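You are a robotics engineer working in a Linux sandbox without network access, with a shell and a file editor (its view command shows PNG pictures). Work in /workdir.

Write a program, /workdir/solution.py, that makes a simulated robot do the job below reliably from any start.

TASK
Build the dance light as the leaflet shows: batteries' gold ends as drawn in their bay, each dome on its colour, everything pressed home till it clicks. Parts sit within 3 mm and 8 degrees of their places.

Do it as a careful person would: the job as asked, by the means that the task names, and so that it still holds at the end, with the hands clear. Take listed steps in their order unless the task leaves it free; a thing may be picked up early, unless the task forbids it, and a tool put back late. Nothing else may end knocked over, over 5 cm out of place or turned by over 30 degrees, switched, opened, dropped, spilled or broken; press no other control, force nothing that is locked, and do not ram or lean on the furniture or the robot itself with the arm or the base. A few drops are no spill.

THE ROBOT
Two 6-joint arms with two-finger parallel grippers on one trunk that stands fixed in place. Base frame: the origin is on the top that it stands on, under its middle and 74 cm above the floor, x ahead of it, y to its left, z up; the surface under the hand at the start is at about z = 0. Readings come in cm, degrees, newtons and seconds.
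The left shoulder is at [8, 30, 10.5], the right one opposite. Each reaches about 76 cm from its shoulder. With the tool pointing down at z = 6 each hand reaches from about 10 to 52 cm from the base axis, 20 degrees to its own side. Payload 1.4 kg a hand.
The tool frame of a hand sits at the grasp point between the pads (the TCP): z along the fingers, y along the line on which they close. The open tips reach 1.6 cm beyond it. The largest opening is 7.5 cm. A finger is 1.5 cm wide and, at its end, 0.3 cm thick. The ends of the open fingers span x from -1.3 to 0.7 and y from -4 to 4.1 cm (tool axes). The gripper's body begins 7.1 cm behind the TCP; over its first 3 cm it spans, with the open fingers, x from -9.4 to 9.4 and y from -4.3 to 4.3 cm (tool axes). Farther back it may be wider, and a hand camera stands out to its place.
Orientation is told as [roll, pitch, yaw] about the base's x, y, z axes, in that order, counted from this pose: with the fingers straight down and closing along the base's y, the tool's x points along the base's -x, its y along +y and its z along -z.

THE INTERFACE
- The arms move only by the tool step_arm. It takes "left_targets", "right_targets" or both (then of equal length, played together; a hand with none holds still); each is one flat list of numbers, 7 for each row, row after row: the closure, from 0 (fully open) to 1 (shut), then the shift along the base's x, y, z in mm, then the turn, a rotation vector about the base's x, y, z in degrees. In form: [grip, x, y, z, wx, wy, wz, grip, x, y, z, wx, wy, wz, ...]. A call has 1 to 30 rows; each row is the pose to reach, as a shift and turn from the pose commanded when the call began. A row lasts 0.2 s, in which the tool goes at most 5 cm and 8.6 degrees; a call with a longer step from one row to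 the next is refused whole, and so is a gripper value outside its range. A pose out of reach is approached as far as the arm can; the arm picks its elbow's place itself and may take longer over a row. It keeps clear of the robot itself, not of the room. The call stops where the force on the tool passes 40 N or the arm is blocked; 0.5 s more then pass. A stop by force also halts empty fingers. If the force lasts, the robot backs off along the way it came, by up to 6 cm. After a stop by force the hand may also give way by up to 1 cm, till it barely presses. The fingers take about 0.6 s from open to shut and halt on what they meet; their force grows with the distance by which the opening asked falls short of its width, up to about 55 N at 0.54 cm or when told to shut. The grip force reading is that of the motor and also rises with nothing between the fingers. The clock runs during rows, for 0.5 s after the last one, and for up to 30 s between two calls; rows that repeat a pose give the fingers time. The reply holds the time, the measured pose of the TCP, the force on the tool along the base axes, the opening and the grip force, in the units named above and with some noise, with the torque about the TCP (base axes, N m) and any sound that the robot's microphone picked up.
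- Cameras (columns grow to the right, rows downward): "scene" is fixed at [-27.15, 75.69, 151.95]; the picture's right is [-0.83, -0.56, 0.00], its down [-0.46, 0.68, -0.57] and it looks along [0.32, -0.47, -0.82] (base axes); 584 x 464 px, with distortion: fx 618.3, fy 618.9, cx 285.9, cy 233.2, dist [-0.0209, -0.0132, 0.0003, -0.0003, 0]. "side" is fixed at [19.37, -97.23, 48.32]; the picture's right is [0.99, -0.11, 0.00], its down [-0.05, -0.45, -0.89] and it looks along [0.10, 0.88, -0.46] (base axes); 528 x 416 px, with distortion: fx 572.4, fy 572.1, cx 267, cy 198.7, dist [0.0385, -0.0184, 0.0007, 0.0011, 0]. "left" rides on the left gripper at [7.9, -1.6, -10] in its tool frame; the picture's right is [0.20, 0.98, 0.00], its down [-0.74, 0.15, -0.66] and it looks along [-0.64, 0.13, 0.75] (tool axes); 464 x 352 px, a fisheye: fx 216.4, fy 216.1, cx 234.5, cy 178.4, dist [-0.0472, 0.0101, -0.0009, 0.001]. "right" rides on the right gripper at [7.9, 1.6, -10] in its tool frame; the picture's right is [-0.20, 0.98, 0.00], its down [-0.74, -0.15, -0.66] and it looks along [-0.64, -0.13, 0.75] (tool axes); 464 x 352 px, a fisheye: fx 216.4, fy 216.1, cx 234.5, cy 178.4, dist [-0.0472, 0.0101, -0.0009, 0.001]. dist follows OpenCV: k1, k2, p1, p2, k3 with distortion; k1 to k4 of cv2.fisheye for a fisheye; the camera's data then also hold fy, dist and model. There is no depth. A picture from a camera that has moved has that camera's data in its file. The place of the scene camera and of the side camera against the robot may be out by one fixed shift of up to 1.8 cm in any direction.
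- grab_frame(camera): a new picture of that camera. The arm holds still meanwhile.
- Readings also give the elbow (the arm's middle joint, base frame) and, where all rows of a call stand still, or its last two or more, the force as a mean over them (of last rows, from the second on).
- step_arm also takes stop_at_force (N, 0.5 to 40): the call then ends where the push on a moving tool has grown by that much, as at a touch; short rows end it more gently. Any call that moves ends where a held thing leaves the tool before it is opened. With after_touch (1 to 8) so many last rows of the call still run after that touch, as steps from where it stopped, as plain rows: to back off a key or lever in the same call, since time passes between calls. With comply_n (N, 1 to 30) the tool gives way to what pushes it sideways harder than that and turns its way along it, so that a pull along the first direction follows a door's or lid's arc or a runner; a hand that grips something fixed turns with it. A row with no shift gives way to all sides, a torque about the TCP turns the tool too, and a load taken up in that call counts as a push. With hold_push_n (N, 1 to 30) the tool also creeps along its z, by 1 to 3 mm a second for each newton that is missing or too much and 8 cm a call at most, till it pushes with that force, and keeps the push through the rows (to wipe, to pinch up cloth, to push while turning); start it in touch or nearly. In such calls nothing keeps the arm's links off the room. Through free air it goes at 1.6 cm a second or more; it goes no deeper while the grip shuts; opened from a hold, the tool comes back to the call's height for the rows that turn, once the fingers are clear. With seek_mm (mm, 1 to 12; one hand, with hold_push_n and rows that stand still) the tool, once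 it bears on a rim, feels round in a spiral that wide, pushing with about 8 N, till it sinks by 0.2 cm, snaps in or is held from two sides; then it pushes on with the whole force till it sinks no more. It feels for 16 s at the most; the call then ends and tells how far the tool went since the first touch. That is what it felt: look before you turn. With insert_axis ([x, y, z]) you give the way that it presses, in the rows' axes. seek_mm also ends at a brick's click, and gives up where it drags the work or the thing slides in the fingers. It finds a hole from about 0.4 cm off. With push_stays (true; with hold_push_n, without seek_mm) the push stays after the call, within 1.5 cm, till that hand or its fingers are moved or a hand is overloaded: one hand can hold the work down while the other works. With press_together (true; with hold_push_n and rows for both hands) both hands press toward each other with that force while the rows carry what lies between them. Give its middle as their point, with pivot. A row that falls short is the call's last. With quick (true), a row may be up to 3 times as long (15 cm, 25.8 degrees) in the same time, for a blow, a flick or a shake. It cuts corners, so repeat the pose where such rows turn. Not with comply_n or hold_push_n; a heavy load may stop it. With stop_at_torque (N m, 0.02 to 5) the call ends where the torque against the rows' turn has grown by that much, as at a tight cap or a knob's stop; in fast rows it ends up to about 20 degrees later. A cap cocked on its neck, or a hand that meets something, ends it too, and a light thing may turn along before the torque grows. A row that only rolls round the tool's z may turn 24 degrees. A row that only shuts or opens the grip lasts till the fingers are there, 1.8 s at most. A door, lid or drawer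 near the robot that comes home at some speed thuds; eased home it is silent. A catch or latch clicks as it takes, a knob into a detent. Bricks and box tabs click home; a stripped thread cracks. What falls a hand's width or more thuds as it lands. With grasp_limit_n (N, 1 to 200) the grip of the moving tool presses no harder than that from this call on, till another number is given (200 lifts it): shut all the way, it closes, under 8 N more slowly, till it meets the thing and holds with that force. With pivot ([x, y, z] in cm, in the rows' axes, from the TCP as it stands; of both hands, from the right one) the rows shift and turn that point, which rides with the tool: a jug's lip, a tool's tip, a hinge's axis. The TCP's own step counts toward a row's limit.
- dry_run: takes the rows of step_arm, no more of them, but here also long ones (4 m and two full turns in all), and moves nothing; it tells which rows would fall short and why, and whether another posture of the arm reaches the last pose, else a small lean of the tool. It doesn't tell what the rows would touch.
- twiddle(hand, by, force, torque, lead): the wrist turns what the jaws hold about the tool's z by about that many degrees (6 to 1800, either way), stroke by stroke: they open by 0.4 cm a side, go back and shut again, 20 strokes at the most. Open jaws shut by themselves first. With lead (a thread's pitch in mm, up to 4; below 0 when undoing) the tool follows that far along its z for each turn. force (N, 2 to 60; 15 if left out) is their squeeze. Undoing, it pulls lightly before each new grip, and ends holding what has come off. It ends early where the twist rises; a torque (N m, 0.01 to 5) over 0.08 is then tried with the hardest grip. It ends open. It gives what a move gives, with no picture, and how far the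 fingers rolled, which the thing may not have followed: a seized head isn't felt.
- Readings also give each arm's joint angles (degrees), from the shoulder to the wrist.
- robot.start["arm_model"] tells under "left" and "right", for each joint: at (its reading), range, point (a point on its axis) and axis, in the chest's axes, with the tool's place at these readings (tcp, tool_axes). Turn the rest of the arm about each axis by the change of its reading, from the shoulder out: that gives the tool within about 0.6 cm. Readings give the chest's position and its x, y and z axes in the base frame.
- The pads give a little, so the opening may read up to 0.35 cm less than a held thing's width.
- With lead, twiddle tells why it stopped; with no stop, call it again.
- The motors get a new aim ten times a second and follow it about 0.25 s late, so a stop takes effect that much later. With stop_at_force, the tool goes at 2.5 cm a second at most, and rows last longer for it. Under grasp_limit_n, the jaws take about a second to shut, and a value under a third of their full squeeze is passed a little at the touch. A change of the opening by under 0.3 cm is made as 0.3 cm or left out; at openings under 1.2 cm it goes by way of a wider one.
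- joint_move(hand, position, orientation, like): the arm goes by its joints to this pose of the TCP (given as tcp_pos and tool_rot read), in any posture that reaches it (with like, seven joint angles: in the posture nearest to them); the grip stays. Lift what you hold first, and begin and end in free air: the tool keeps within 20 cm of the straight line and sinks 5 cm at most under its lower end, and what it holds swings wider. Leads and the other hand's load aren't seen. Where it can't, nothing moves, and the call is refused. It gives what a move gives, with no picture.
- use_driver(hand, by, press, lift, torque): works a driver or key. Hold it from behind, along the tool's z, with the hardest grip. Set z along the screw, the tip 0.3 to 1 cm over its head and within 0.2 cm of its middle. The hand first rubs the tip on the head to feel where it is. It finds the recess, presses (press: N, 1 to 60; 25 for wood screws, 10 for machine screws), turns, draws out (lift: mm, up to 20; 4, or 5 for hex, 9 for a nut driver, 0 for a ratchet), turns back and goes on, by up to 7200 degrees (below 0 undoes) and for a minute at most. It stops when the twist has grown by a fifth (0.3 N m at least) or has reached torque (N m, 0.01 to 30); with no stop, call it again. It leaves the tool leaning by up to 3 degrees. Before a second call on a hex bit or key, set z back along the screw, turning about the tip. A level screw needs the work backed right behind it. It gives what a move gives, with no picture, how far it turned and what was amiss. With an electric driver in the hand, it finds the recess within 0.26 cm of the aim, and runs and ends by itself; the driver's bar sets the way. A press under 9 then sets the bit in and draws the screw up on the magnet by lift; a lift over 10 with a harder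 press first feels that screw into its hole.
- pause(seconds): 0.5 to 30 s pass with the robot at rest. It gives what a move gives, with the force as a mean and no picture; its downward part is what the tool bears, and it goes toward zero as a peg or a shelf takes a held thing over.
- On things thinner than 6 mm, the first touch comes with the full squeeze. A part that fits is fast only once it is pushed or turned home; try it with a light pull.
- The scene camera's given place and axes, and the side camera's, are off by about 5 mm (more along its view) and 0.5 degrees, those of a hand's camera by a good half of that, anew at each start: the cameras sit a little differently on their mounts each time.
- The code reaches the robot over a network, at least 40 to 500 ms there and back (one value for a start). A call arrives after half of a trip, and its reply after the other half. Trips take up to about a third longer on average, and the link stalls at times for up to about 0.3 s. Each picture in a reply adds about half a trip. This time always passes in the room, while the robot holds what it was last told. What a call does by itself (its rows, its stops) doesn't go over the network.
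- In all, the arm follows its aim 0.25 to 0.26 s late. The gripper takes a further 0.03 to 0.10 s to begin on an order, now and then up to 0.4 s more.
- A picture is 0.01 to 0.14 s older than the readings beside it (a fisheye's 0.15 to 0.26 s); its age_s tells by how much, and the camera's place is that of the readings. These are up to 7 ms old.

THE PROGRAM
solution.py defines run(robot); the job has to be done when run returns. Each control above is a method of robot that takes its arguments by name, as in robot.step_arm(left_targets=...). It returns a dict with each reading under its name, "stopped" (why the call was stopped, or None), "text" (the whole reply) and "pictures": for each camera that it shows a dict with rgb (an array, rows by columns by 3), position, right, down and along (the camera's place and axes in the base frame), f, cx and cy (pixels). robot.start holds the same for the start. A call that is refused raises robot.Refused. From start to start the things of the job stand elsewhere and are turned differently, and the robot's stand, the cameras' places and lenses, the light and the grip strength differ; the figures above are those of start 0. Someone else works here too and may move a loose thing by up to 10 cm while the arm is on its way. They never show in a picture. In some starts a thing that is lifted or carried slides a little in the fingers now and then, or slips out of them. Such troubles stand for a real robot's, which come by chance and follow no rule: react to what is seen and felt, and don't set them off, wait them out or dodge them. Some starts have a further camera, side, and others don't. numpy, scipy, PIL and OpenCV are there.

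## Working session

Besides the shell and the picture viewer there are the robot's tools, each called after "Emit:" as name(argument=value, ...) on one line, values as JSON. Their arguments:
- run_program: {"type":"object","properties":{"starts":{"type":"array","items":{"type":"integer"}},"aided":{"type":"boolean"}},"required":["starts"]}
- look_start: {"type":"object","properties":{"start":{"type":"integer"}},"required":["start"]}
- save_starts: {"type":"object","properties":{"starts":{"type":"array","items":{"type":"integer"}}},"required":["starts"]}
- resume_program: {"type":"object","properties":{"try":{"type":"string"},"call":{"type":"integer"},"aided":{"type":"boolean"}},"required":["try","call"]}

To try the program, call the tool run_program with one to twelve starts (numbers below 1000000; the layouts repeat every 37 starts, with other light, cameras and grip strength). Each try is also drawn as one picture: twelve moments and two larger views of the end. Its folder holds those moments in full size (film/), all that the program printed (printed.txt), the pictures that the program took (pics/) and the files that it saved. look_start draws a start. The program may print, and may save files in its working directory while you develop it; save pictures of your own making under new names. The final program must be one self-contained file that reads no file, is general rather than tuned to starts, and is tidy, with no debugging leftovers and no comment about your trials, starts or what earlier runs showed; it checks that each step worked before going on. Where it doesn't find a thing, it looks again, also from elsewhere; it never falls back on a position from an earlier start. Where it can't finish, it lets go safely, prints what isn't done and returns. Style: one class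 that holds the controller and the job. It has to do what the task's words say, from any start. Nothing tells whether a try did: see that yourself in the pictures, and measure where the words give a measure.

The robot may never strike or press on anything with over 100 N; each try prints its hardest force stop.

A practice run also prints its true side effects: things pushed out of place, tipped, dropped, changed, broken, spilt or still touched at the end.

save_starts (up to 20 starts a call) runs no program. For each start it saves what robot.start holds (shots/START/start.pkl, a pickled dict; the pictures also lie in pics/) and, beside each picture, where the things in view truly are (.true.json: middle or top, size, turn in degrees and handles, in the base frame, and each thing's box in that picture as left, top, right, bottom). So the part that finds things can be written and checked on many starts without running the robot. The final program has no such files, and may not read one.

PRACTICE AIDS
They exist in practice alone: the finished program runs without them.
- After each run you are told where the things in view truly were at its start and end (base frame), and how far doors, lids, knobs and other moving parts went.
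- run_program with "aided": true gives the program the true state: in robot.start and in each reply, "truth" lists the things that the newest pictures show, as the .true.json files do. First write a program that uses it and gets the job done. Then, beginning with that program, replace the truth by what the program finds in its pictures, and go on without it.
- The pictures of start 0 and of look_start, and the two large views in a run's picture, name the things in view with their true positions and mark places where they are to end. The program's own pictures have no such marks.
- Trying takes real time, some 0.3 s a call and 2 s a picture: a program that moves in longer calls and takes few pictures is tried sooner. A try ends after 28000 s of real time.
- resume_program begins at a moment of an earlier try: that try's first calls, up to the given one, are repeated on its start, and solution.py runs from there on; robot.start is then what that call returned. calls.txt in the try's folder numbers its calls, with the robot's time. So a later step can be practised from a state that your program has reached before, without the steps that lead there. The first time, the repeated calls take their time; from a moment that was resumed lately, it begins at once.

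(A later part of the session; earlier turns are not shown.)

```bash
cd /workdir && cat src/a_geometry.py src/b_shapes.py
```

```text
"""Builds the dance light: batteries, cover, bulbs, domes, knob, spindle and mirror ball.

Lengths are in cm, angles in degrees, poses are 4 x 4 matrices in the robot's base frame.
The pose of a part has its z along the part's axis, pointing up once the part is built in.
"""
import re
import time
from functools import lru_cache
from types import SimpleNamespace as Record

import cv2
import numpy as np
from scipy.ndimage import gaussian_filter1d
from scipy.optimize import least_squares
from scipy.spatial.transform import Rotation

# ---------------------------------------------------------------- poses

X, Y, Z = np.eye(3)


def turn(axis, degrees):
    """Poses turned about the x (0), y (1) or z (2) axis."""
    angle = np.radians(degrees)
    pose = np.zeros(np.shape(angle) + (4, 4))
    i, j = (axis + 1) % 3, (axis + 2) % 3
    pose[..., axis, axis] = pose[..., 3, 3] = 1
    pose[..., i, i] = pose[..., j, j] = np.cos(angle)
    pose[..., j, i] = np.sin(angle)
    pose[..., i, j] = -np.sin(angle)
    return pose


def shift(*vector):
    """Poses shifted by an array of vectors, or by x, y and z."""
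    vector = np.asarray(vector[0], float) if len(vector) == 1 else np.stack(np.broadcast_arrays(*vector), -1)
    pose = np.tile(np.eye(4), vector.shape[:-1] + (1, 1))
    pose[..., :3, 3] = vector
    return pose


def twist(six):
    """The pose given by a shift and a rotation vector."""
    pose = shift(six[:3])
    pose[:3, :3] = cv2.Rodrigues(np.radians(np.asarray(six[3:6], float)))[0]
    return pose


def untwist(pose):
    """Shift and rotation vector of poses."""
    return np.concatenate([pose[..., :3, 3], Rotation.from_matrix(pose[..., :3, :3]).as_rotvec(degrees=True)], -1)


def invert(pose):
    result = np.zeros_like(pose)
    result[..., :3, :3] = np.swapaxes(pose[..., :3, :3], -1, -2)
    result[..., :3, 3] = -np.einsum('...ji,...j->...i', pose[..., :3, :3], pose[..., :3, 3])
    result[..., 3, 3] = 1
    return result


def apply(pose, points):
    """Points (n x 3) carried by a pose, or by each of several poses."""
    points = np.asarray(points, float)
    if pose.ndim == 2:
        return points @ pose[:3, :3].T + pose[:3, 3]
    return points @ np.swapaxes(pose[..., :3, :3], -1, -2) + pose[..., None, :3, 3]


def unit(vector):
    return vector / (np.linalg.norm(vector, axis=-1, keepdims=True) + 1e-12)


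def norm(vector):
    return np.linalg.norm(vector, axis=-1)


def angle_between(a, b):
    return np.degrees(np.arccos(np.clip((unit(a) * unit(b)).sum(-1), -1, 1)))


def heading(vector):
    return np.degrees(np.arctan2(vector[..., 1], vector[..., 0]))


def wrap(degrees):
    return (degrees + 180) % 360 - 180


def frame(origin, z, near_x=None):
    """The pose at origin with the given z axis, its x axis as near to near_x as may be."""
    z = unit(np.asarray(z, float))
    if near_x is None:
        near_x = X if abs(z[2]) > 0.7 else Z
    y = unit(np.cross(z, near_x))
    pose = shift(origin)
    pose[:3, :3] = np.c_[np.cross(y, z), y, z]
    return pose


def between(start, end, shares):
    """Poses on the straight way from start to end."""
    shares = np.asarray(shares, float)[:, None]
    poses = shift(start[:3, 3] + shares * (end[:3, 3] - start[:3, 3]))
    spin = Rotation.from_matrix(end[:3, :3] @ start[:3, :3].T).as_rotvec()
    poses[:, :3, :3] = Rotation.from_rotvec(shares * spin).as_matrix() @ start[:3, :3]
    return poses


def combinations(*values):
    return [grid.ravel() for grid in np.meshgrid(*values, indexing='ij')]


def circle(radius, height, count):
    angle = np.linspace(0, 2 * np.pi, count, endpoint=False)
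    return np.c_[radius * np.cos(angle), radius * np.sin(angle), np.full(count, height)]


# ---------------------------------------------------------------- the arms

LIMITS = np.array([[-148, 173], [-88, 118], [2, 175], [-88, 88], [2, 178], [-118, 118]], float)
UPPER_ARM, FOREARM, WRIST, TCP = 26.4, (24.5, 6.0), 7.4, (4.4, 16.63)
FRICTION = np.array([0.22, 0.55, 0.6, 0.5, 0.42, 0.4])  # how far a joint trails its command
BACKLASH = np.array([0.15, 0.035, 0.0, 0.0, 0.06, 0.04])  # how far a link trails its motor
STIFFNESS = np.array([80, 80, 80, 10, 10, 10])  # N m per radian
MOST_WIND_UP = 19
LINK_MASSES = (1.5, 1.0, 0.45, 0.35, 0.7)
PARKED = np.array([-15, -15, 70, 70, 90, 0], float)
DOWN = np.diag([-1.0, 1, -1, 1])


def links(side, q):
    """The frames of the six joints and of the tool; side is 1 for the left arm and -1 for the right."""
    q = np.asarray(q, float)
    frames = [shift(6, 30 * side, 10.5) @ turn(2, -side * q[..., 0])]
    for step in (shift(2, 0, 0) @ turn(1, q[..., 1]),
                 shift(0, 0, UPPER_ARM) @ turn(1, q[..., 2] - 90),
                 shift(FOREARM[0], 0, FOREARM[1]) @ turn(1, q[..., 3]),
                 shift(WRIST, 0, 0) @ turn(2, side * (q[..., 4] - 90)),
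                 turn(0, -side * q[..., 5]),
                 shift(TCP[1], 0, -TCP[0]) @ turn(1, 90)):
        frames.append(frames[-1] @ step)
    return frames


def joint_axes(side, frames):
    """Points on the joints' axes and their directions."""
    columns = ((2, -side), (1, 1), (1, 1), (1, 1), (2, side), (0, -side))
    return (np.stack([f[..., :3, 3] for f in frames[:6]], -2),
            np.stack([sign * f[..., :3, k] for f, (k, sign) in zip(frames, columns)], -2))


def solve_joints(side, tool):
    """Joint angles that bring the tool to the given poses; nan where the arm is too short."""
    wrist = (tool @ [-TCP[0], 0, -TCP[1], 1])[..., :3] - [6, 30 * side, 10.5]
    azimuth = heading(wrist)
    hand = turn(2, -azimuth) @ tool @ turn(1, -90)
    pitch = np.arctan2(-hand[..., 2, 0], hand[..., 0, 0])
    out = np.hypot(wrist[..., 0], wrist[..., 1]) - 2 - WRIST * np.cos(pitch)
    up = wrist[..., 2] + WRIST * np.sin(pitch)
    a, b, d = UPPER_ARM, np.hypot(*FOREARM), np.hypot(out, up)
    with np.errstate(invalid='ignore'):
        shoulder = np.degrees(np.arctan2(out, up) - np.arccos((a * a + d * d - b * b) / (2 * a * d)))
        elbow = 180 + np.degrees(np.arctan2(FOREARM[1], FOREARM[0]) - np.arccos((a * a + b * b - d * d) / (2 * a * b)))
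    return np.stack([-side * azimuth, shoulder, elbow, wrap(np.degrees(pitch) - shoulder - elbow + 90),
                     90 + side * np.degrees(np.arcsin(np.clip(hand[..., 1, 0], -1, 1))),
                     -side * np.degrees(np.arctan2(-hand[..., 1, 2], hand[..., 1, 1]))], -1)


def droop(side, q):
    """How far the arm's own weight turns each link beyond its motor."""
    frames = links(side, q)
    points, axes = joint_axes(side, frames)
    centres = [(points[..., k, :] + points[..., k + 1, :]) / 2 for k in (1, 2, 3)]
    centres += [points[..., 4, :], (frames[6] @ [-TCP[0], 0, -10, 1])[..., :3]]
    torque = np.zeros(np.shape(q))
    for k, (centre, mass) in enumerate(zip(centres, LINK_MASSES)):
        moment = (np.cross((centre[..., None, :] - points) / 100, -9.81 * mass * Z) * axes).sum(-1)
        torque[..., :k + 2] += moment[..., :k + 2]
    return 0.07 * torque + np.array([0, 0, 0, 0.12, 0.15, 0]) * np.tanh(torque / 0.1)


def wind_up(side, q, point, force):
    """How far the joints' commands have to lie beyond a posture for the hand to bear down on a point."""
    pivots, axes = joint_axes(side, links(side, q))
    return np.degrees(np.cross(axes, (point - pivots) / 100) @ (-force * Z) / STIFFNESS)


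def joint_margin(q):
    """How far postures are from the joints' ends and from the stretched elbow; -99 if out of reach."""
    low, high = LIMITS.T + [[0, 0, 18, 0, 12, 0], [0, 0, -3, 0, -12, 0]]
    return np.nan_to_num(np.minimum(q - low, high - q).min(-1), nan=-99)


# ---------------------------------------------------------------- cameras

def project(view, points):
    """Pixels of points given in the base frame."""
    local = (np.asarray(points) - view.pose[:3, 3]) @ view.pose[:3, :3]
    radius = np.hypot(local[..., 0], local[..., 1]) + 1e-12
    angle = np.arctan2(radius, local[..., 2])
    scale = angle * np.polyval(view.lens, angle * angle) / radius
    return local[..., :2] * scale[..., None] * view.focal + view.centre


def rays(view, pixels):
    """Unit rays of pixels, in the base frame."""
    plane = (np.asarray(pixels, float) - view.centre) / view.focal
    radius = norm(plane) + 1e-12
    angle = radius
    for _ in range(6):
        angle = radius / np.polyval(view.lens, angle * angle)
    local = np.concatenate([plane * (np.sin(angle) / radius)[..., None], np.cos(angle)[..., None]], -1)
    return local @ view.pose[:3, :3].T


def on_level(view, pixels, height):
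    """Where the pixels' rays meet a level plane."""
    ray = rays(view, pixels)
    return view.pose[:3, 3] + ray * ((height - view.pose[2, 3]) / np.minimum(ray[..., 2], -1e-3))[..., None]


def sample(image, pixels):
    """The image's values at pixels that need not be whole."""
    pixels = np.asarray(pixels, np.float32)
    grid = pixels.reshape(-1, pixels.shape[-2] if pixels.ndim > 2 else 1, 2)
    values = cv2.remap(image, grid, None, cv2.INTER_LINEAR, borderMode=cv2.BORDER_CONSTANT)
    return values.reshape(pixels.shape[:-1] + image.shape[2:])


def moved(view, pose):
    """The same picture with its camera put at another pose."""
    return Record(**{**vars(view), 'pose': pose})
# ---------------------------------------------------------------- shapes

def box(pose, half, corner=0.0, padding=0.0):
    """A solid block; with rounded upright corners it can be a cylinder, and with padding all round a ball."""
    return Record(pose=pose, half=np.asarray(half, float), corner=corner, padding=padding)


def cylinder(pose, radius, bottom, top):
    return box(pose @ shift(0, 0, (bottom + top) / 2), (radius, radius, (top - bottom) / 2), radius)


def distance(solid, points):
    """How far points lie outside a solid."""
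    local = np.abs((points - solid.pose[:3, 3]) @ solid.pose[:3, :3]) - solid.half
    x, y, z = local[..., 0] + solid.corner, local[..., 1] + solid.corner, local[..., 2]
    flat = np.hypot(np.maximum(x, 0), np.maximum(y, 0)) + np.minimum(np.maximum(x, y), 0) - solid.corner
    return np.hypot(np.maximum(flat, 0), np.maximum(z, 0)) + np.minimum(np.maximum(flat, z), 0) - solid.padding


def clearance(points, radii, solids, enough=3.0):
    """For each body, made of balls (bodies x balls x 3), the gap to the solids, as far as it is not enough anyway."""
    gap = np.full(len(points), enough)
    bunches = np.minimum(np.arange(0, len(radii), 8) + np.arange(8)[:, None], len(radii) - 1)
    points, radii = np.ascontiguousarray(points.T[:, bunches]), radii[bunches]
    low, high = (points - radii[..., None]).min(1), (points + radii[..., None]).max(1)
    lowest, highest = low.min((1, 2), initial=999) - enough, high.max((1, 2), initial=-999) + enough
    for solid in solids:
        middle, reach = solid.pose[:3, 3], np.abs(solid.pose[:3, :3]) @ solid.half + solid.padding
        if np.all((lowest < middle + reach) & (highest > middle - reach)):
            apart = np.maximum(low - (middle + reach)[:, None, None], (middle - reach)[:, None, None] - high).max(0)
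            bunch, body = np.nonzero(apart < gap)
            np.minimum.at(gap, body, (distance(solid, points[:, :, bunch, body].T) - radii.T[bunch]).min(1))
    return gap


def hidden(view, points, solids, margin=0.12):
    """Which points have a solid between them and the camera."""
    ray = unit(view.pose[:3, 3] - points)
    steps = points[:, None] + ray[:, None] * np.r_[0.3:3:0.3, 3:12:0.6][:, None]
    result = np.zeros(len(points), bool)
    for solid in solids:
        result |= distance(solid, steps).min(1) < margin
    return result


# A finger in the tool's axes: z, its two edges in x, its thickness, and how far its sloping edge bumps into things.
FINGER = np.array([[1.6, -0.45, 0.45, 0.3, -0.75], [1.0, -0.8, 0.5, 0.45, -1.0], [0.4, -1.15, 0.6, 0.6, -1.3],
                   [-0.3, -1.65, 0.65, 0.75, -2.0], [-1.0, -2.2, 0.7, 0.95, -2.7], [-1.6, -2.65, 0.7, 1.1, -3.3],
                   [-2.4, -3.3, 0.75, 1.3, -4.1], [-3.4, -4.2, 0.8, 1.7, -5.5], [-4.3, -5.0, 0.8, 2.0, -7.0],
                   [-5.2, -6.45, 0.8, 2.4, -9.4], [-7.0, -9.6, 0.8, 3.3, -9.6]])
FINGER_TIP, PAD, OPENING = 1.6, 1.5, 7.5
TABLE = box(shift(0, 0, -50), (200, 200, 50))
UPPER_ARM_SOLID = box(shift(-1.3, 0, 13), (5.4, 3.7, 17), 3.5)
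TRUNK = cylinder(shift(-1, 0, 0), 5.5, 0, 40)
ROBOT_FEET = [cylinder(shift(-1, 0, 0), 7, 0, 40)]
ROBOT_FEET += [foot for y in (30, -30) for foot in (box(shift(6, y, 0), (4.2, 10.8, 6.2)), cylinder(shift(6, y, 0), 6.1, 0, 14.3))]


def finger_points(width, sign):
    """The corners of a finger as it is seen."""
    return np.array([(x, sign * y, z) for z, low, high, thickness, _ in FINGER
                     for x in (low, high) for y in (width / 2, width / 2 + thickness)])


@lru_cache(99)
def hand_balls(side, width, stroke=0.0):
    """The gripper and its camera as balls (x, y, z, radius) in the tool's axes, with the fingers shutting by a stroke."""
    fingers = []
    for sign in (1, -1):
        for z, _, _, thickness, edge in FINGER:
            radius = np.interp(z, (-3, 0), (0.2, 0))
            fingers += [(x, sign * (width - stroke) / 2, z, radius) for x in (edge, PAD / 2)]
            fingers += [(x, sign * (width / 2 + thickness), z, radius) for x in np.linspace(PAD / 2, edge, 2 + int(-edge / 1.9))]
    rack = [(x, y, -8.7, 1.6) for x in (-8.2, -5.5, -2.8, -0.3) for y in (-2.8, 0, 2.8)]
    motor = [(-TCP[0], 0, z, 3.1) for z in (-12, -15, -18, -21)]
    camera = [(8.4, -1.7 * side, -10.5, 2.1), (5, -1.0 * side, -11.7, 1.2), (2, -0.5 * side, -11.7, 1.2)]
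    return np.vstack([fingers, rack, motor, camera])


def arm_solids(side, q):
    frames = links(side, q)
    return [box(frames[6] @ shift(0, 0, -10), (10.5, 7, 12)), box(frames[2] @ shift(14, 0, 4), (18, 4, 6)),
            box(frames[1] @ UPPER_ARM_SOLID.pose, UPPER_ARM_SOLID.half, UPPER_ARM_SOLID.corner)]


def arm_balls(side, q):
    """The forearm and the wrist as balls: their middles for each posture, and their radii."""
    frames = links(side, q)
    forearm = apply(frames[2], [(x, 0, FOREARM[1]) for x in (4, 9, 14, 19, FOREARM[0])])
    wrist = apply(frames[4], [(0, 0, 0), (0, 0, 3.5), (0, 0, 7)])
    return np.concatenate([forearm, wrist], -2), np.full(8, 3.5)


# ---------------------------------------------------------------- the kit

HUES = {'red': (345, 8), 'orange': (12, 32), 'yellow': (38, 62), 'green': (105, 152), 'blue': (205, 240),
        'purple': (262, 300)}
TOP, HUB, DISC_RADIUS = 4.0, np.array([2.8, 0, 4.0]), 1.9
SOCKETS = HUB + circle(5.2, 0, 6)
SHAFT, BAY = np.array([10.3, -5.6, TOP]), np.array([-8.15, 0, 0.8])
BATTERY_SEATS = (2.53, -2.53)
MAT = 0.8
KIT_SIZE = np.array([12, 7.5, TOP])


def kit_solids(kit):
    """The bare base, with its open bay."""
    walls = [((3.35, 0), (8.65, 7.5)), ((-11.55, 0), (0.45, 7.5)), ((-8.2, 6.45), (3, 1.05)), ((-8.2, -6.45), (3, 1.05))]
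    solids = [box(kit @ shift(*middle, TOP / 2), (*half, TOP / 2)) for middle, half in walls]
    solids += [cylinder(kit @ shift(socket), 1.08, 0, 0.6) for socket in SOCKETS]
    return solids + [cylinder(kit @ shift(HUB), 1.15, 0, 1.2), cylinder(kit @ shift(SHAFT), 0.3, 0, 1.0)]


def arc(radius, middle, tall, first, last, count):
    angle = np.radians(np.linspace(first, last, count))
    return list(zip(radius * np.cos(angle), middle + tall * np.sin(angle)))


# What is known of each kind of part:
#   pieces  the profiles (radius, height) of its convex pieces
#   blocks  the cylinders (radius, bottom, top) that enclose it
#   coat    how it looks at some heights; None stands for its own colour
#   least   how well it has to fit the pictures to count as found
#   middle  the height of its middle, width its thickness there
#   stands  its own heights when it is found upright, below zero if on its head
#   foot    the height at which it may be stood on the table, if at all
#   grip    where to hold it: the width there, the heights, and the hand's least and most lean
#   nose    the height of the end that has to find the hole
#   clear   how high over its seat it is clear of the base, rim how high it stays if it misses its hole
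#   catch   how far off it still finds its hole
KINDS = {
    'battery': Record(pieces=[[(1.3, -2.5), (1.3, 2.2)], [(0.35, 2.2), (0.35, 2.5)]], blocks=[(1.3, -2.5, 2.5)],
                      coat=[('gold', 1.2), ('gold', 1.7), ('grey', -0.4), ('grey', -1.6)], least=0.4,
                      middle=0.0, width=2.6, stands=[2.5], foot=None, grip=(2.6, (0,), 60, 120),
                      nose=0, clear=3.2, rim=1.2, catch=0.25),
    'cover': Record(coat=[('grey', 0.3)], least=0.42, middle=0.3, width=1.2, stands=[], foot=None,
                    grip=(1.2, (1.1,), 0, 40), nose=0, clear=0.4, rim=0.4, catch=0.2),
    'bulb': Record(pieces=[[(0.7, 0)] + arc(0.7, 1.2, 0.7, 0, 90, 6), [(0.27, -0.6), (0.27, 0)]],
                   blocks=[(0.3, -0.6, 0), (0.7, 0, 1.8)], coat=[('white', 0.35), ('white', 0.9), ('white', 1.4)], least=0.42,
                   middle=0.9, width=1.4, stands=[0.75], foot=None, grip=(1.4, (0.95, 1.1), 0, 110),
                   nose=-0.6, clear=0.65, rim=0.5, catch=0.12),
    'dome': Record(pieces=[[(1.4, 0)] + arc(1.4, 2.1, 1.3, 0, 90, 7)], blocks=[(1.4, 0, 2.7), (1.05, 2.7, 3.4)],
                   coat=[(None, 0.8), (None, 1.7), (None, 2.6)], least=0.5,
                   middle=1.6, width=2.8, stands=[0, -3.4], foot=0, grip=(2.8, (1.6,), 0, 110),
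                   nose=0, clear=2.6, rim=0.6, catch=0.14),
    'knob': Record(pieces=[[(1.0, 0), (1.0, 1.8)]], blocks=[(1.0, 0, 1.8)], coat=[('white', 0.6), ('white', 1.3)], least=0.56,
                   middle=0.9, width=2.0, stands=[0, -1.8], foot=0, grip=(2.0, (1.1,), 0, 110),
                   nose=0, clear=1.0, rim=0.95, catch=0.12),
    'spindle': Record(pieces=[[(0.6, 0.3), (0.6, 5.1)], [(0.9, 0), (0.9, 0.3)], [(0.38, 5.1), (0.38, 6.35)],
                              [(0.38, -1.2), (0.38, 0)]], blocks=[(0.9, 0, 0.3), (0.6, -1.2, 6.35)], coat=[], least=0.4,
                      middle=2.6, width=1.2, stands=[1.2], foot=None, grip=(1.2, (2.0, 3.0), 0, 110),
                      nose=-1.2, clear=1.2, rim=1.2, catch=0.1),
    'ball': Record(pieces=[arc(3.97, 0, 3.97, -90, 90, 19), [(0.95, 3.8), (0.95, 5.85)], [(0.9, -4.25), (0.9, -3.8)],
                           [(0.95, 5.85)], [(0.9, -4.25)], [(0.42, -4.25)]],
                   blocks=[(1.0, -4.25, 5.9)], coat=[], least=0.36,
                   middle=0.0, width=7.9, stands=[4.53, 4.25], foot=4.25, grip=(1.95, (5.0, 5.25), 0, 105),
                   nose=-4.25, clear=1.3, rim=1.2, catch=0.12),
}
BALL_LYING = 3.78  # the height of its middle where the ball lies on its globe
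NIP, NIP_WIDTH = 1.25, 7.2  # the globe is too big for the fingers, but their tips can nip it short of its middle
WANTED = {'battery': 2, 'bulb': 6}
PLATE, FIN = np.array([3.2, 5.7, 0.15]), np.array([0.5, 1.8, 0.75])


def alike(parts, sort):
    """The parts of the same kind and colour."""
    return [part for part in parts if (part.kind, part.colour) == (sort.kind, sort.colour)]


def part_solids(kind, pose):
    if kind == 'cover':
        return [box(pose @ shift(0, 0, PLATE[2]), PLATE), box(pose @ shift(0, 0, 2 * PLATE[2] + FIN[2]), FIN)]
    globe = [box(pose, (0, 0, 0), 0, KINDS[kind].width / 2)] * (kind == 'ball')
    return globe + [cylinder(pose, *block) for block in KINDS[kind].blocks]


@lru_cache(None)
def pieces(kind, count=28):
    """Points on each convex piece of a part, in its own axes."""
    if kind == 'cover':
        corners = np.stack(combinations(*[(-1, 1)] * 3), 1)
        return [(corners + Z)[corners[:, 2] > 0] * PLATE, (corners + Z) * FIN + 2 * PLATE * Z]
    return [np.vstack([circle(*point, count) for point in profile]) for profile in KINDS[kind].pieces]


def skin(kind, count):
    """Points all over a part, in its own axes."""
    if kind == 'cover':
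        return np.stack(combinations(PLATE[0] * np.linspace(-1, 1, 3), PLATE[1] * np.linspace(-1, 1, 5), [0]), 1)
    return np.vstack(pieces(kind, count))


@lru_cache(None)
def grips(kind):
    """The ways to hold a part: the tool's poses in the part's axes and their merit.

    Only the first grip is firm enough to press the part home. The others serve to get it out of an awkward place.
    """
    def grip(holds, merit, heights, width, room, firm=False, play=(-0.42, 0.12)):
        return Record(holds=holds, merit=merit + np.zeros(len(holds)), heights=heights + np.zeros(len(holds)), firm=firm,
                      width=width, opening=min(width + room, OPENING), play=play)

    def across(lean, depth, height):
        return turn(2, 90 * (kind == 'cover')) @ shift(0, 0, height) @ turn(1, lean) @ DOWN @ shift(0, 0, depth - FINGER_TIP)
    width, heights, least, most = KINDS[kind].grip
    leans = np.arange(-120, 121, 5 if kind in ('bulb', 'dome') else 10)
    lean, depth, height = combinations(leans[(abs(leans) >= least) & (abs(leans) <= most)], (0.3, 0.45, 0.7), heights)
    holds, merit = across(lean, depth, height), 6 * (depth - 0.3) - 3 * (height - heights[0]) * (kind != 'spindle')
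    if kind == 'ball':
        room = norm(apply(holds, hand_balls(1, width)[:, :3])).min(1) - KINDS[kind].width / 2
        merit += 12 * np.minimum(room - 0.25, 0) - 99 * (room < -0.1)
    found = [grip(holds, merit, height, width, 2.6 if kind == 'ball' else 1.4, firm=True)]
    found[0].leans = lean
    if kind == 'ball':
        lean, roll = combinations(np.arange(0, 181, 15), np.arange(0, 360, 20))
        holds = turn(1, lean) @ turn(2, roll) @ DOWN @ shift(0, 0, -FINGER_TIP - NIP)
        holds = holds[distance(part_solids(kind, np.eye(4))[1], apply(holds, hand_balls(1, OPENING)[:, :3])).min(1) > 1]
        found.append(grip(holds, -6, 0, NIP_WIDTH, 1, play=(-1.3, 0.28)))
    elif kind != 'cover':
        lean, depth = combinations(np.arange(-165, 181, 15), (0.15, 0.35))
        found.append(grip(across(lean, depth, KINDS[kind].middle), 6 * depth - 6, KINDS[kind].middle, width, 0.7))
    if kind in ('battery', 'bulb', 'dome', 'knob'):  # end to end, for a part that lies along something
        low, high = np.sort(skin(kind, 8)[:, 2])[[0, -1]]
        holds = shift(0, 0, (low + high) / 2) @ turn(0, [90, -90]) @ shift(0, 0, 0.28 * width - FINGER_TIP)
        found.append(grip(holds, -5, (low + high) / 2, high - low, 0.9))
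    return found


def resting_poses(kind, step, tips=(0,)):
    """The ways in which a part stands and lies on a level plane, with its middle over the origin, or is tipped there."""
    if kind == 'cover':
        return turn(2, np.arange(0, 180, step / 2))
    tilt, height = {'ball': (119, BALL_LYING), 'spindle': (93.5, 0.75)}.get(kind, (90, KINDS[kind].width / 2))
    yaw, tip = combinations(np.arange(0, 360, step), tips)
    height += abs(tip) / 150 * (kind != 'ball')
    lying = turn(2, yaw) @ shift(0, 0, height) @ turn(1, tilt + tip) @ shift(0, 0, -KINDS[kind].middle)
    stands = np.array(KINDS[kind].stands)
    return np.concatenate([shift(0, 0, abs(stands)) @ turn(1, 180 * (stands < 0)), lying])


def spins(kind, step=12):
    """The turns about its axis that leave a part as it was."""
    return turn(2, np.arange(0, 360, 180 if kind == 'cover' else step))


def middle_of(kind, pose):
    return apply(pose, KINDS[kind].middle * Z)


def nearest_twin(kind, pose, other):
    """The pose, turned about its axis as far as the part allows, to be most like the other."""
    if kind == 'cover':
        return max(pose @ spins(kind), key=lambda twin: twin[:3, 0] @ other[:3, 0])
    return frame(pose[:3, 3], pose[:3, 2], other[:3, 0])
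```

```bash
cd /workdir && cat src/k_control.py
```

```text
# ---------------------------------------------------------------- the controller and the job

HOVER = 2.5  # how high over a part the hand begins to move straight
RELEASE_GAP = 0.7  # how much wider than a part the fingers are opened to let it go
GRIP_FORCE, NIP_FORCE = 45, 20
FLEX = 0.016  # how far the hand seems to sink for each newton that it presses with
SQUEEZE = 0.25  # how far the fingers may have to push their way in; more for a part that cannot be had otherwise
RELAY_COST, GOOD_ENOUGH = 2.5, 6.5  # what putting a part down on its way costs, and the score at which no plan needs that
ATTEMPTS, PATIENCE = 10, 12000  # how often a step is tried, and for how many seconds the job
PICTURE_AGE = 0.35  # a picture shows the past, so the arm has to have been at rest for so long
# The way of the cover's low corner: how far it is from its place, its height, the share of the tilt, and the yaw.
HOOKING = np.array([(0.3, 0.9, 1, 0), (0.3, 0.45, 1, 0), (0.3, 0.2, 1, 0), (0.3, 0, 1, 0), (0.3, 0, 1, 0), (0, 0, 1, 0),
                    (-0.25, 0, 1, 0), (-0.5, 0, 1, 0), (-0.5, 0, 1, 1.5), (-0.5, 0, 0.8, -1.5), (-0.5, 0, 0.6, 1.5),
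                    (-0.5, 0, 0.4, -1.5), (-0.5, 0, 0.2, 0.8), (-0.5, 0, 0, -0.8), (-0.5, 0, 0, 1.5), (-0.5, 0, 0, 0),
                    (-0.5, 0, 0, -1.5), (-0.25, 0, 0, 0), (0, 0, 0, 0), (0, 0, 0, 0)])
# Till the room has been seen, the hands stay high and no farther ahead than they are at the start.
UNSEEN_ROOM = Record(solids=[box(shift(63, 0, 15), (15, 70, 15)), box(shift(30, 0, 4), (25, 70, 5))])


def leaflet():
    """The stages of the job in their order, each with its steps; how the batteries lie is left to be seen."""
    def stage(kind, seats, colours=(None,) * 6):
        return [Record(kind=kind, colour=colour, seat=seat, attempts=0) for seat, colour in zip(seats, colours)]
    return [stage('battery', [None, None]), stage('cover', [shift(BAY[0], 0, 3.6)]), stage('bulb', shift(SOCKETS + 0.65 * Z)),
            stage('dome', shift(SOCKETS), HUES), stage('knob', [shift(SHAFT)]), stage('spindle', [shift(HUB + 1.2 * Z)]),
            stage('ball', [shift(HUB + 10.55 * Z)])]


def is_covered(part, parts):
    """Whether a part that is built in has another built in over it."""
    lid = {'battery': 'cover', 'bulb': 'dome'}.get(part.kind)
    return any(other.built and other.kind == lid and norm((other.seat - part.seat)[:2, 3]) < 3 for other in parts)


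def is_parked(arm):
    return np.abs(arm.q - PARKED).max() < 5


def roominess(gap):
    """What a gap between the hand and the things round it is worth."""
    return 6 * np.minimum(gap, 0.4) + np.minimum(gap, 1.5) + 20 * np.minimum(gap - 0.05, 0)


class Setback(Exception):
    """A step did not work out and has to be begun again."""


class NoWay(Setback):
    """The arm cannot get to where it is wanted."""


class DanceLight:

    def __init__(self, robot):
        self.robot = robot
        self.arms = [Record(name=name, side=side, errors=slice(first, first + 17), grip=0.0, held=None,
                            greys=np.ones((1, 3)), play=FRICTION.copy(), slack=np.zeros(6), motors=None)
                     for name, side, first in (('left', 1, 0), ('right', -1, 17))]
        self.room, self.wood, self.parts = UNSEEN_ROOM, [], []
        self.read(robot.start)
        for arm in self.arms:
            arm.command = arm.motors.copy()
            picture = robot.start['pictures'].get(arm.name) or self.grab(arm.name)
            arm.seat = invert(links(arm.side, arm.motors)[6]) @ camera_pose(picture)
        self.state = np.zeros(37)  # the errors of both arms, then x, y and yaw of the base
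        self.state[34] = 30
        self.covariance = np.diag(np.r_[ARM_SPREAD, ARM_SPREAD, 5, 5, 20] ** 2)
        self.mistakes = []  # the parts that a closer look did not bear out
        self.failures = []  # the poses of the tool at which taking or pressing a part went wrong
        self.squeeze = SQUEEZE
        self.stages, self.surveys = leaflet(), 0
        self.random = np.random.default_rng(0)

    # ---- readings

    def read(self, reply):
        self.reply = reply
        for arm in self.arms:
            pose = shift(reply[arm.name + '_tcp_pos'])
            pose[:3, :3] = Rotation.from_euler('xyz', reply[arm.name + '_tool_rot'], degrees=True).as_matrix()
            motors = solve_joints(arm.side, pose @ DOWN)
            told = np.delete(reply[arm.name + '_joint angles'], 2)
            if not np.all(np.abs(motors - told) < 0.5):
                motors = told
            if arm.motors is not None:
                arm.slack = np.clip(arm.slack + motors - arm.motors, -BACKLASH, BACKLASH)
            arm.motors, arm.q = motors, motors - arm.slack
            arm.width = reply[arm.name + '_gripper_width']
            arm.force = np.array(reply[arm.name + '_ft_force'])
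        self.listen(reply)

    def listen(self, reply):
        """Keeps track of which parts are fast: a snap is a part going home, a pop is one coming loose."""
        def how_far(part):
            return min(norm(middle_of(part.kind, self.place_of(part)) - self.tool(arm)[:3, 3]) for arm in self.arms)
        for sound in re.findall('snap|pop', reply.get('heard') or ''):
            held = [arm.held for arm in self.arms if arm.held]
            built = sorted((part for part in self.parts if part.built and not is_covered(part, self.parts)), key=how_far)
            for part in [part for part in held + built if part.fast == (sound == 'pop')][:1]:
                part.fast = sound == 'snap'
                self.note(sound, part.kind, part.colour)

    def grab(self, camera):
        reply = self.robot.grab_frame(camera=camera)
        self.listen(reply)
        return reply['pictures'][camera]

    def other(self, arm):
        return self.arms[arm is self.arms[0]]

    def tool(self, arm, q=None):
        return true_tool(arm.side, self.state[arm.errors], arm.q if q is None else q)

    def postures(self, arm, tool):
        return readings_for(arm.side, self.state[arm.errors], tool)

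    def camera_seat(self, arm):
        return arm.seat @ twist(self.state[arm.errors][11:])

    @property
    def kit(self):
        return kit_pose(self.state[34:])

    def look(self, arm):
        """A picture from the hand's camera, with the hand itself marked as hiding the room."""
        time.sleep(PICTURE_AGE)
        view = make_view(self.grab(arm.name))
        view.tool = self.tool(arm)
        view.pose = view.tool @ self.camera_seat(arm)
        arm.lens = mask_hand(view, arm.width)
        arm.greys = np.vstack([arm.greys, table_greys(arm.lens)])[:1500]
        arm.lens.cast = np.median(arm.greys, 0).astype(np.float32)
        return arm.lens

    # ---- moving

    def send(self, arm, commands, **options):
        """Plays joint commands as rows of the tool's pose; False if the arm was stopped."""
        commands = np.clip(commands, *(LIMITS + [1.5, -1.5]).T)
        poses = links(arm.side, np.vstack([arm.command, commands]))[6]
        rows = np.c_[np.full(len(commands), arm.grip), 10 * (poses[1:, :3, 3] - poses[0, :3, 3]),
                     untwist(poses[1:] @ invert(poses[0]))[:, 3:]]
        self.read(self.robot.step_arm(**{arm.name + '_targets': rows.ravel().tolist()}, **options))
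        arm.command = arm.motors.copy() if self.reply['stopped'] else commands[-1]
        if 'out of reach' in self.reply['text']:
            self.anchor(arm, arm.motors)
            raise NoWay('the %s arm fell short' % arm.name)
        return not self.reply['stopped']

    def anchor(self, arm, q):
        """Makes sure of what the arm is commanded, by a move by joints to a posture that it all but has."""
        tool, arm.command = links(arm.side, q)[6], q.copy()
        self.read(self.robot.joint_move(hand=arm.name, position=tool[:3, 3].tolist(), like=np.insert(q, 2, 0).tolist(),
                                        orientation=Rotation.from_matrix((tool @ DOWN)[:3, :3]).as_euler('xyz', True).tolist()))

    def drive(self, arm, corners, pace=4.5, **options):
        """Plays joint commands along straight stretches, no more than pace cm a row."""
        fine = np.vstack([arm.command, corners])
        fine = np.vstack([np.linspace(a, b, 2 + int(np.abs(b - a).max()))[1:] for a, b in zip(fine, fine[1:])])
        poses = links(arm.side, np.vstack([arm.command, fine]))[6]
        effort = np.cumsum(np.maximum(norm(np.diff(poses[:, :3, 3], axis=0)) / pace,
                                      norm(untwist(poses[1:] @ invert(poses[:-1]))[:, 3:]) / 8.2) + 1e-6)
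        marks = np.linspace(0, effort[-1], 2 + int(effort[-1]))[1:]
        commands = np.stack([np.interp(marks, np.r_[0, effort], np.r_[a, b]) for a, b in zip(arm.command, fine.T)], 1)
        return all(self.send(arm, commands[first:first + 20], **options) for first in range(0, len(commands), 20))

    def lead(self, arm, path):
        """Commands that run ahead of a path of postures by what friction and backlash hold the joints back."""
        commands, at, ahead, play = [], arm.q, arm.command - arm.q, arm.play + BACKLASH
        for q in path:
            moving, way = np.abs(q - at) > 0.03, np.sign(q - at)
            needed = play * np.interp(np.abs(q - at), (0.1, 0.8), (0.7, 1))
            ahead = np.where(moving, way * np.clip(way * ahead, needed, play + 0.3), np.clip(ahead, -play - 0.3, play + 0.3))
            at = np.where(moving, q, at)
            commands.append(at + ahead)
        return np.array(commands)

    def follow(self, arm, path, pace=4.5):
        if not self.drive(arm, self.lead(arm, path), pace):
            raise Setback('the %s arm was stopped: %s' % (arm.name, self.reply['stopped']))

    def solids(self, ignore=None):
        """All that stands on the table."""
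        loose = [part for part in self.parts if part is not ignore and all(part is not arm.held for arm in self.arms)]
        return (self.room.solids + self.wood + kit_solids(self.kit)
                + [solid for part in loose for solid in part_solids(part.kind, self.place_of(part))])

    def own_gap(self, arm, q, balls, now=False):
        """How far the hand and the forearm are from the robot itself: now, or once the other arm has made way."""
        other, frames = self.other(arm), links(arm.side, q)
        solids = ROBOT_FEET + arm_solids(other.side, other.q if now or other.held else PARKED)
        return np.min([clearance(apply(frames[6], balls[:, :3]), balls[:, 3], solids), clearance(*arm_balls(arm.side, q), [TRUNK]),
                       clearance(apply(invert(frames[1]) @ frames[6], balls[:, :3]), balls[:, 3], [UPPER_ARM_SOLID])], 0)

    def gap(self, arm, q, balls=None, ignore=None, sag=0.0, now=False):
        """How far the arm is from everything else at each posture; its hand is as it is now unless given as balls."""
        other = self.other(arm)
        if balls is None:
            load = apply(arm.held.grasp, skin(arm.held.kind, 8)) if arm.held else np.zeros((0, 3))
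            balls = np.vstack([hand_balls(arm.side, arm.width), np.c_[load, np.zeros(len(load))]])
        middles, radii = arm_balls(arm.side, q + self.state[arm.errors][:6])
        points = np.concatenate([apply(self.tool(arm, q), balls[:, :3]), middles], 1) - sag * Z
        gaps = [clearance(points, np.r_[balls[:, 3], radii], self.solids(ignore) + [TABLE]), self.own_gap(arm, q, balls, now)]
        if now or other.held:
            gaps.append(clearance(middles, radii, arm_solids(other.side, other.q)))
        return np.min(gaps, 0)

    def route(self, arm, goal, berth=2.0):
        """The corners of a way to a posture that gives everything a wide berth, or else a narrower one."""
        def is_clear(a, b):
            path = np.linspace(a, b, 3 + int(np.abs(b - a).max() / 2))
            away = np.abs(path[:, None] - [arm.q, goal]).max(2)
            return np.all(self.gap(arm, path, now=True) > np.minimum((ends - 0.25 + 0.06 * away).min(1), berth))

        def ways_out(q):
            tool = self.tool(arm, q)
            lifted = [shift(0, 0, rise) @ tool @ shift(0, 0, -back) for rise, back in ((4, 0), (2, 5), (10, 0), (6, 9))]
            folded = [q + share * (PARKED - q) * [0, 1, 1, 0, 0, 0] for share in (0.3, 0.6, 1)]
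            return [[q]] + [[q, via] for via in list(self.postures(arm, np.array(lifted))) + folded
                            if joint_margin(via) > 0 and is_clear(q, via)]

        def length(way):
            return (20 + np.abs(np.diff(way, axis=0)).max(1)).sum()
        ends = self.gap(arm, np.array([arm.q, goal]), now=True)
        if is_clear(arm.q, goal):
            return [goal]
        trees = ways_out(arm.q), ways_out(goal)
        pairs = [(first, last) for first in trees[0] for last in trees[1]]
        for _ in range(200):
            for first, last in sorted(pairs, key=lambda pair: length(pair[0] + pair[1][::-1])):
                if is_clear(first[-1], last[-1]):
                    way, corners = first + last[::-1], []
                    while len(way) > 1:
                        way = way[next((k for k in range(len(way) - 1, 1, -1) if is_clear(way[0], way[k])), 1):]
                        corners.append(way[0])
                    return corners
            target = self.random.uniform([-70, -40, 40, -30, 40, -110], [90, 50, 140, 85, 140, 110])
            nearest = [min(tree, key=lambda way: norm(way[-1] - target)) for tree in trees]
            steps = [way[-1] + (target - way[-1]) * min(1, 35 / norm(target - way[-1])) for way in nearest]
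            pairs = []
            for k, (way, step) in enumerate(zip(nearest, steps)):
                if is_clear(way[-1], step):
                    trees[k].append(way + [step])
                    pair = [trees[k][-1], min(trees[1 - k], key=lambda other: norm(other[-1] - step))]
                    pairs.append(pair[::1 - 2 * k])
        if berth > 1:
            return self.route(arm, goal, 0.8)
        raise NoWay('no clear way for the %s arm' % arm.name)

    def travel(self, arm, goal):
        other = self.other(arm)
        if np.isnan(goal).any():
            raise NoWay('the %s arm is too short' % arm.name)
        if goal is not PARKED and not other.held and not is_parked(other):
            self.park(other)
        for corner in self.route(arm, goal):
            self.follow(arm, [corner], 3.0 if arm.held else 4.5)

    def park(self, arm):
        self.travel(arm, PARKED)
        self.anchor(arm, PARKED)

    def line(self, arm, tool):
        """The postures that lead the tool along a straight line."""
        start = self.tool(arm)
        count = 2 + int(norm(tool[:3, 3] - start[:3, 3]))
        path = self.postures(arm, between(start, tool, np.linspace(0, 1, count)[1:]))
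        if np.isnan(path).any():
            raise Setback('out of reach')
        return np.clip(path, *LIMITS.T)

    def glide(self, arm, tool, pace=1.0):
        self.follow(arm, self.line(arm, tool), pace)

    def settle(self, arm, tool, point, tolerance, most):
        """Nudges the joints till a point in the tool's axes rests where it would at the pose."""
        for _ in range(most):
            if norm((apply(self.tool(arm), point) - apply(tool, point)) / tolerance) < 1:
                break
            self.glide(arm, tool, 0.15)

    def press(self, arm, tool, point, force, way=()):
        """Aims the tool at a pose and winds the soft joints up so far that it bears down on the point with the force."""
        q = self.line(arm, tool)[-1]
        wound = wind_up(arm.side, q, point, force)
        wound *= min(1, MOST_WIND_UP / (np.abs(wound).max() + 1e-9))
        last = q + np.clip(10 * wound, -1, 1) * (arm.play + BACKLASH) + wound
        self.drive(arm, list(self.lead(arm, way)) + [last], 0.2 + force / 25 if force else 0.8)

    def set_grip(self, arm, width, **options):
        arm.grip = float(np.clip(1 - width / OPENING, 0, 1))
        self.send(arm, np.tile(arm.command, (2, 1)), **options)

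    # ---- looking

    def viewpoints(self, arm, target, reach, steepest=35, count=1500, gap=2.5):
        """Postures from which the camera sees the target clear of the fingers, at most so far from straight down."""
        random = self.random
        slant, azimuth = steepest * np.sqrt(random.uniform(0, 1, count)), random.uniform(-180, 180, count)
        sight = turn(2, azimuth) @ turn(1, 180 - slant) @ turn(2, random.uniform(-180, 180, count))
        tools = (shift(target) @ sight @ shift(0, 0, -reach) @ turn(1, random.uniform(10, 24, count))
                 @ shift(-arm.seat[:3, 3]))
        q = self.postures(arm, tools)
        q = q[joint_margin(q) > 5][:250]
        return q[self.gap(arm, q) > gap] if len(q) else q

    def survey(self, arm, spots, reach=32, most=8):
        """Takes pictures till each of the spots on the table has been seen twice from near and above."""
        targets = spots[self.random.integers(0, len(spots), 30)]
        choices = np.vstack([self.viewpoints(arm, target, reach, 40, 60) for target in targets])
        cameras = self.tool(arm, choices) @ self.camera_seat(arm)
        away = cameras[:, None, :3, 3] - spots
        worth = np.clip(2.2 - norm(away) / reach, 0, 1) * np.clip((60 - angle_between(away, Z)) / 25, 0, 1)
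        worth *= is_free(arm.lens, project(moved(arm.lens, np.eye(4)), apply(invert(cameras), spots)))
        wanted, chosen = np.full(len(spots), 1.8), []
        while len(choices) and len(chosen) < most:
            gain = np.minimum(worth, wanted).dot(wanted)
            if gain.max() < 0.04 * len(spots):
                break
            chosen.append(choices[gain.argmax()])
            wanted = np.maximum(wanted - worth[gain.argmax()], 0)
            worth[norm(cameras[:, :3, 3] - cameras[gain.argmax(), :3, 3]) < 0.3 * reach] = 0
        return list(self.tour(arm, chosen))

    def tour(self, arm, postures):
        """Yields a picture from each of the postures that the arm can get to."""
        while postures:
            postures.sort(key=lambda q: np.abs(q - arm.q).max())
            try:
                self.travel(arm, postures.pop(0))
            except NoWay:
                continue
            yield self.look(arm)

    def sight_kit(self, arm, view):
        """Learns from a picture of the base where it stands and how the arm is truly built.

        Gives the pose that the base has for this arm in this posture, or None if the picture does not show it.
        """
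        domed = [part.colour for part in self.parts if part.kind == 'dome' and part.built]
        solids = kit_solids(np.eye(4))[4:]
        solids += [solid for part in self.parts if part.built for solid in part_solids(part.kind, part.seat)]
        if arm.held:
            solids += part_solids(arm.held.kind, invert(self.kit) @ view.tool @ arm.held.grasp)
        kit, matches = find_kit(view, domed)
        if kit is not None:
            fit = fit_discs(view, align_to_spots(view, kit, matches, domed), solids)
        else:
            kit, fit = self.kit, fit_discs(view, invert(self.kit) @ view.pose, solids)
        if not fit:
            return None
        camera, spread = fit

        def misfit(state):
            errors = state[arm.errors]
            expected = invert(kit_pose(state[34:])) @ true_tool(arm.side, errors, arm.q) @ arm.seat @ twist(errors[11:])
            return untwist(shift(-HUB) @ expected @ invert(camera) @ shift(HUB))
        noise = spread + np.diag(ARM_NOISE ** 2)
        slope, miss = jacobian(misfit, self.state), misfit(self.state)
        if miss @ np.linalg.solve(slope @ self.covariance @ slope.T + noise, miss) > 40 or self.covariance[36, 36] > 99:
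            self.forget_kit(5, 20)
            self.state[34:] = *apply(kit, HUB)[:2], heading(kit[:3, 0])
        state = self.state
        for _ in range(3):
            slope = jacobian(misfit, state)
            gain = self.covariance @ slope.T @ np.linalg.inv(slope @ self.covariance @ slope.T + noise)
            state = self.state - gain @ (misfit(state) + slope @ (self.state - state))
        self.state, self.covariance = state, self.covariance - gain @ slope @ self.covariance
        self.note('kit', arm.name, miss, misfit(state), state[34:], np.sqrt(np.diag(spread)))
        leeway = np.diag((3 * ARM_NOISE) ** 2)
        return self.kit @ about_hub(leeway @ np.linalg.solve(leeway + spread, misfit(state)))

    def forget_kit(self, shifted, turned):
        """Allows for the base having been moved by about so much."""
        self.covariance[34:, 34:] += np.diag([shifted, shifted, turned]) ** 2

    def find_base(self, arm):
        """Looks for the base from above, first where it is thought to be and then round about."""
        hub = apply(self.kit, HUB)
        for target in np.vstack([hub, hub, hub + circle(12, 0, 5), [(25, y, TOP) for y in (0, 25, -25)]]):
            choices = self.viewpoints(arm, target, 26 if arm.held is None else 30)
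            if len(choices):
                self.travel(arm, choices[np.abs(choices - arm.q).max(1).argmin()])
                if self.sight_kit(arm, self.look(arm)) is not None:
                    return
        raise Setback('the base is not to be seen')

    def calibrate(self, arm):
        """Looks at the base from postures that differ as much as may be."""
        self.find_base(arm)
        hub = apply(self.kit, HUB)
        choices = np.vstack([self.viewpoints(arm, hub, reach, 50) for reach in (15, 20, 25)])
        chosen = [arm.q]
        for _ in range(7):
            apart = norm((choices[:, None] - chosen) * [1, 1, 1, 1, 1, 0.7]).min(1)
            chosen.append(choices[apart.argmax()])
        for view in self.tour(arm, chosen[1:]):
            self.sight_kit(arm, view)

    def take_stock(self):
        """Looks over the whole table to learn what stands where; every other time from nearer by."""
        self.surveys += 1
        reach = 32 if self.surveys % 2 else 27
        spots = np.stack(combinations(np.arange(10, 70, 3.0), np.arange(-63, 64, 3.0), [0]), 1)
        if self.room is not UNSEEN_ROOM:
            spots = spots[at_cells(self.room.open, spots) > 0.5]
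        views = []
        for arm in self.arms:
            far = norm(spots[:, :2] - [6, 30 * arm.side])
            views += self.survey(arm, spots[(spots[:, 1] * arm.side > -3) & (far > 7) & (far < 63)], reach, int(8200 / reach ** 2))
            self.find_base(arm)
        self.park(arm)
        for view in views:
            blank_out(view, apply(self.kit, KIT_SIZE * np.stack(combinations((-1, 0, 1), (-1, 0, 1), (0, 1)), 1)), 1)
        covered = room_round([box(self.kit, KIT_SIZE)], 1) < 0
        if self.room is UNSEEN_ROOM:
            self.room = map_room(views, covered) or UNSEEN_ROOM
            if self.room is UNSEEN_ROOM:
                raise Setback('the mats and the leaflet are not to be seen')
        built, known = ([part for part in self.parts if part.built == state] for state in (True, False))
        guesses = find_parts(views, self.room, ~covered)
        if self.surveys > 1 and sum(part.fit > 0 for part in choose_parts(built, guesses)) + len(built) < sum(map(len, self.stages)):
            guesses += self.search_base(built, covered)
        for part in guesses:
            part.fit -= 0.15 * sum(norm((other.pose - part.pose)[:3, 3]) < 2 for other in alike(self.mistakes, part))
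        for part in known:
            part.fit = min(part.fit - 0.1, -0.05)
        loose = choose_parts(built, guesses + known)
        self.parts, self.wood = built + loose, find_wood(views, self.room, loose)
        self.note('stock', [(part.kind, part.colour, round(part.fit, 2), middle_of(part.kind, part.pose)) for part in loose])

    def deck(self):
        """The blocks of the base on which a part may come to lie."""
        shut = any(part.built and part.kind == 'cover' for part in self.parts)
        return kit_solids(self.kit)[:4] + [box(self.kit, (*KIT_SIZE[:2], TOP if shut else BAY[2]))]

    def search_base(self, built, covered):
        """Guesses at loose parts on the base itself."""
        spots = apply(self.kit, KIT_SIZE * np.stack(combinations(np.linspace(-1, 1, 7), np.linspace(-1, 1, 5), [1]), 1))
        arm = self.arms[int(self.kit[1, 3] < 0)]
        views = self.survey(arm, spots, 24, 4)
        self.park(arm)
        taken = [solid for part in built if part.kind != 'cover' for solid in part_solids(part.kind, self.place_of(part))]
        room = Record(floors=self.deck(), tall=self.room.tall, open=np.ones_like(covered))
        guesses = find_parts(views, room, covered & (room_round(taken + self.room.tall, TOP + 1.2) > 0.3)) if views else []
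        for part in guesses:
            part.fit -= 0.1
        return guesses

    def note(self, *what):
        pass
```

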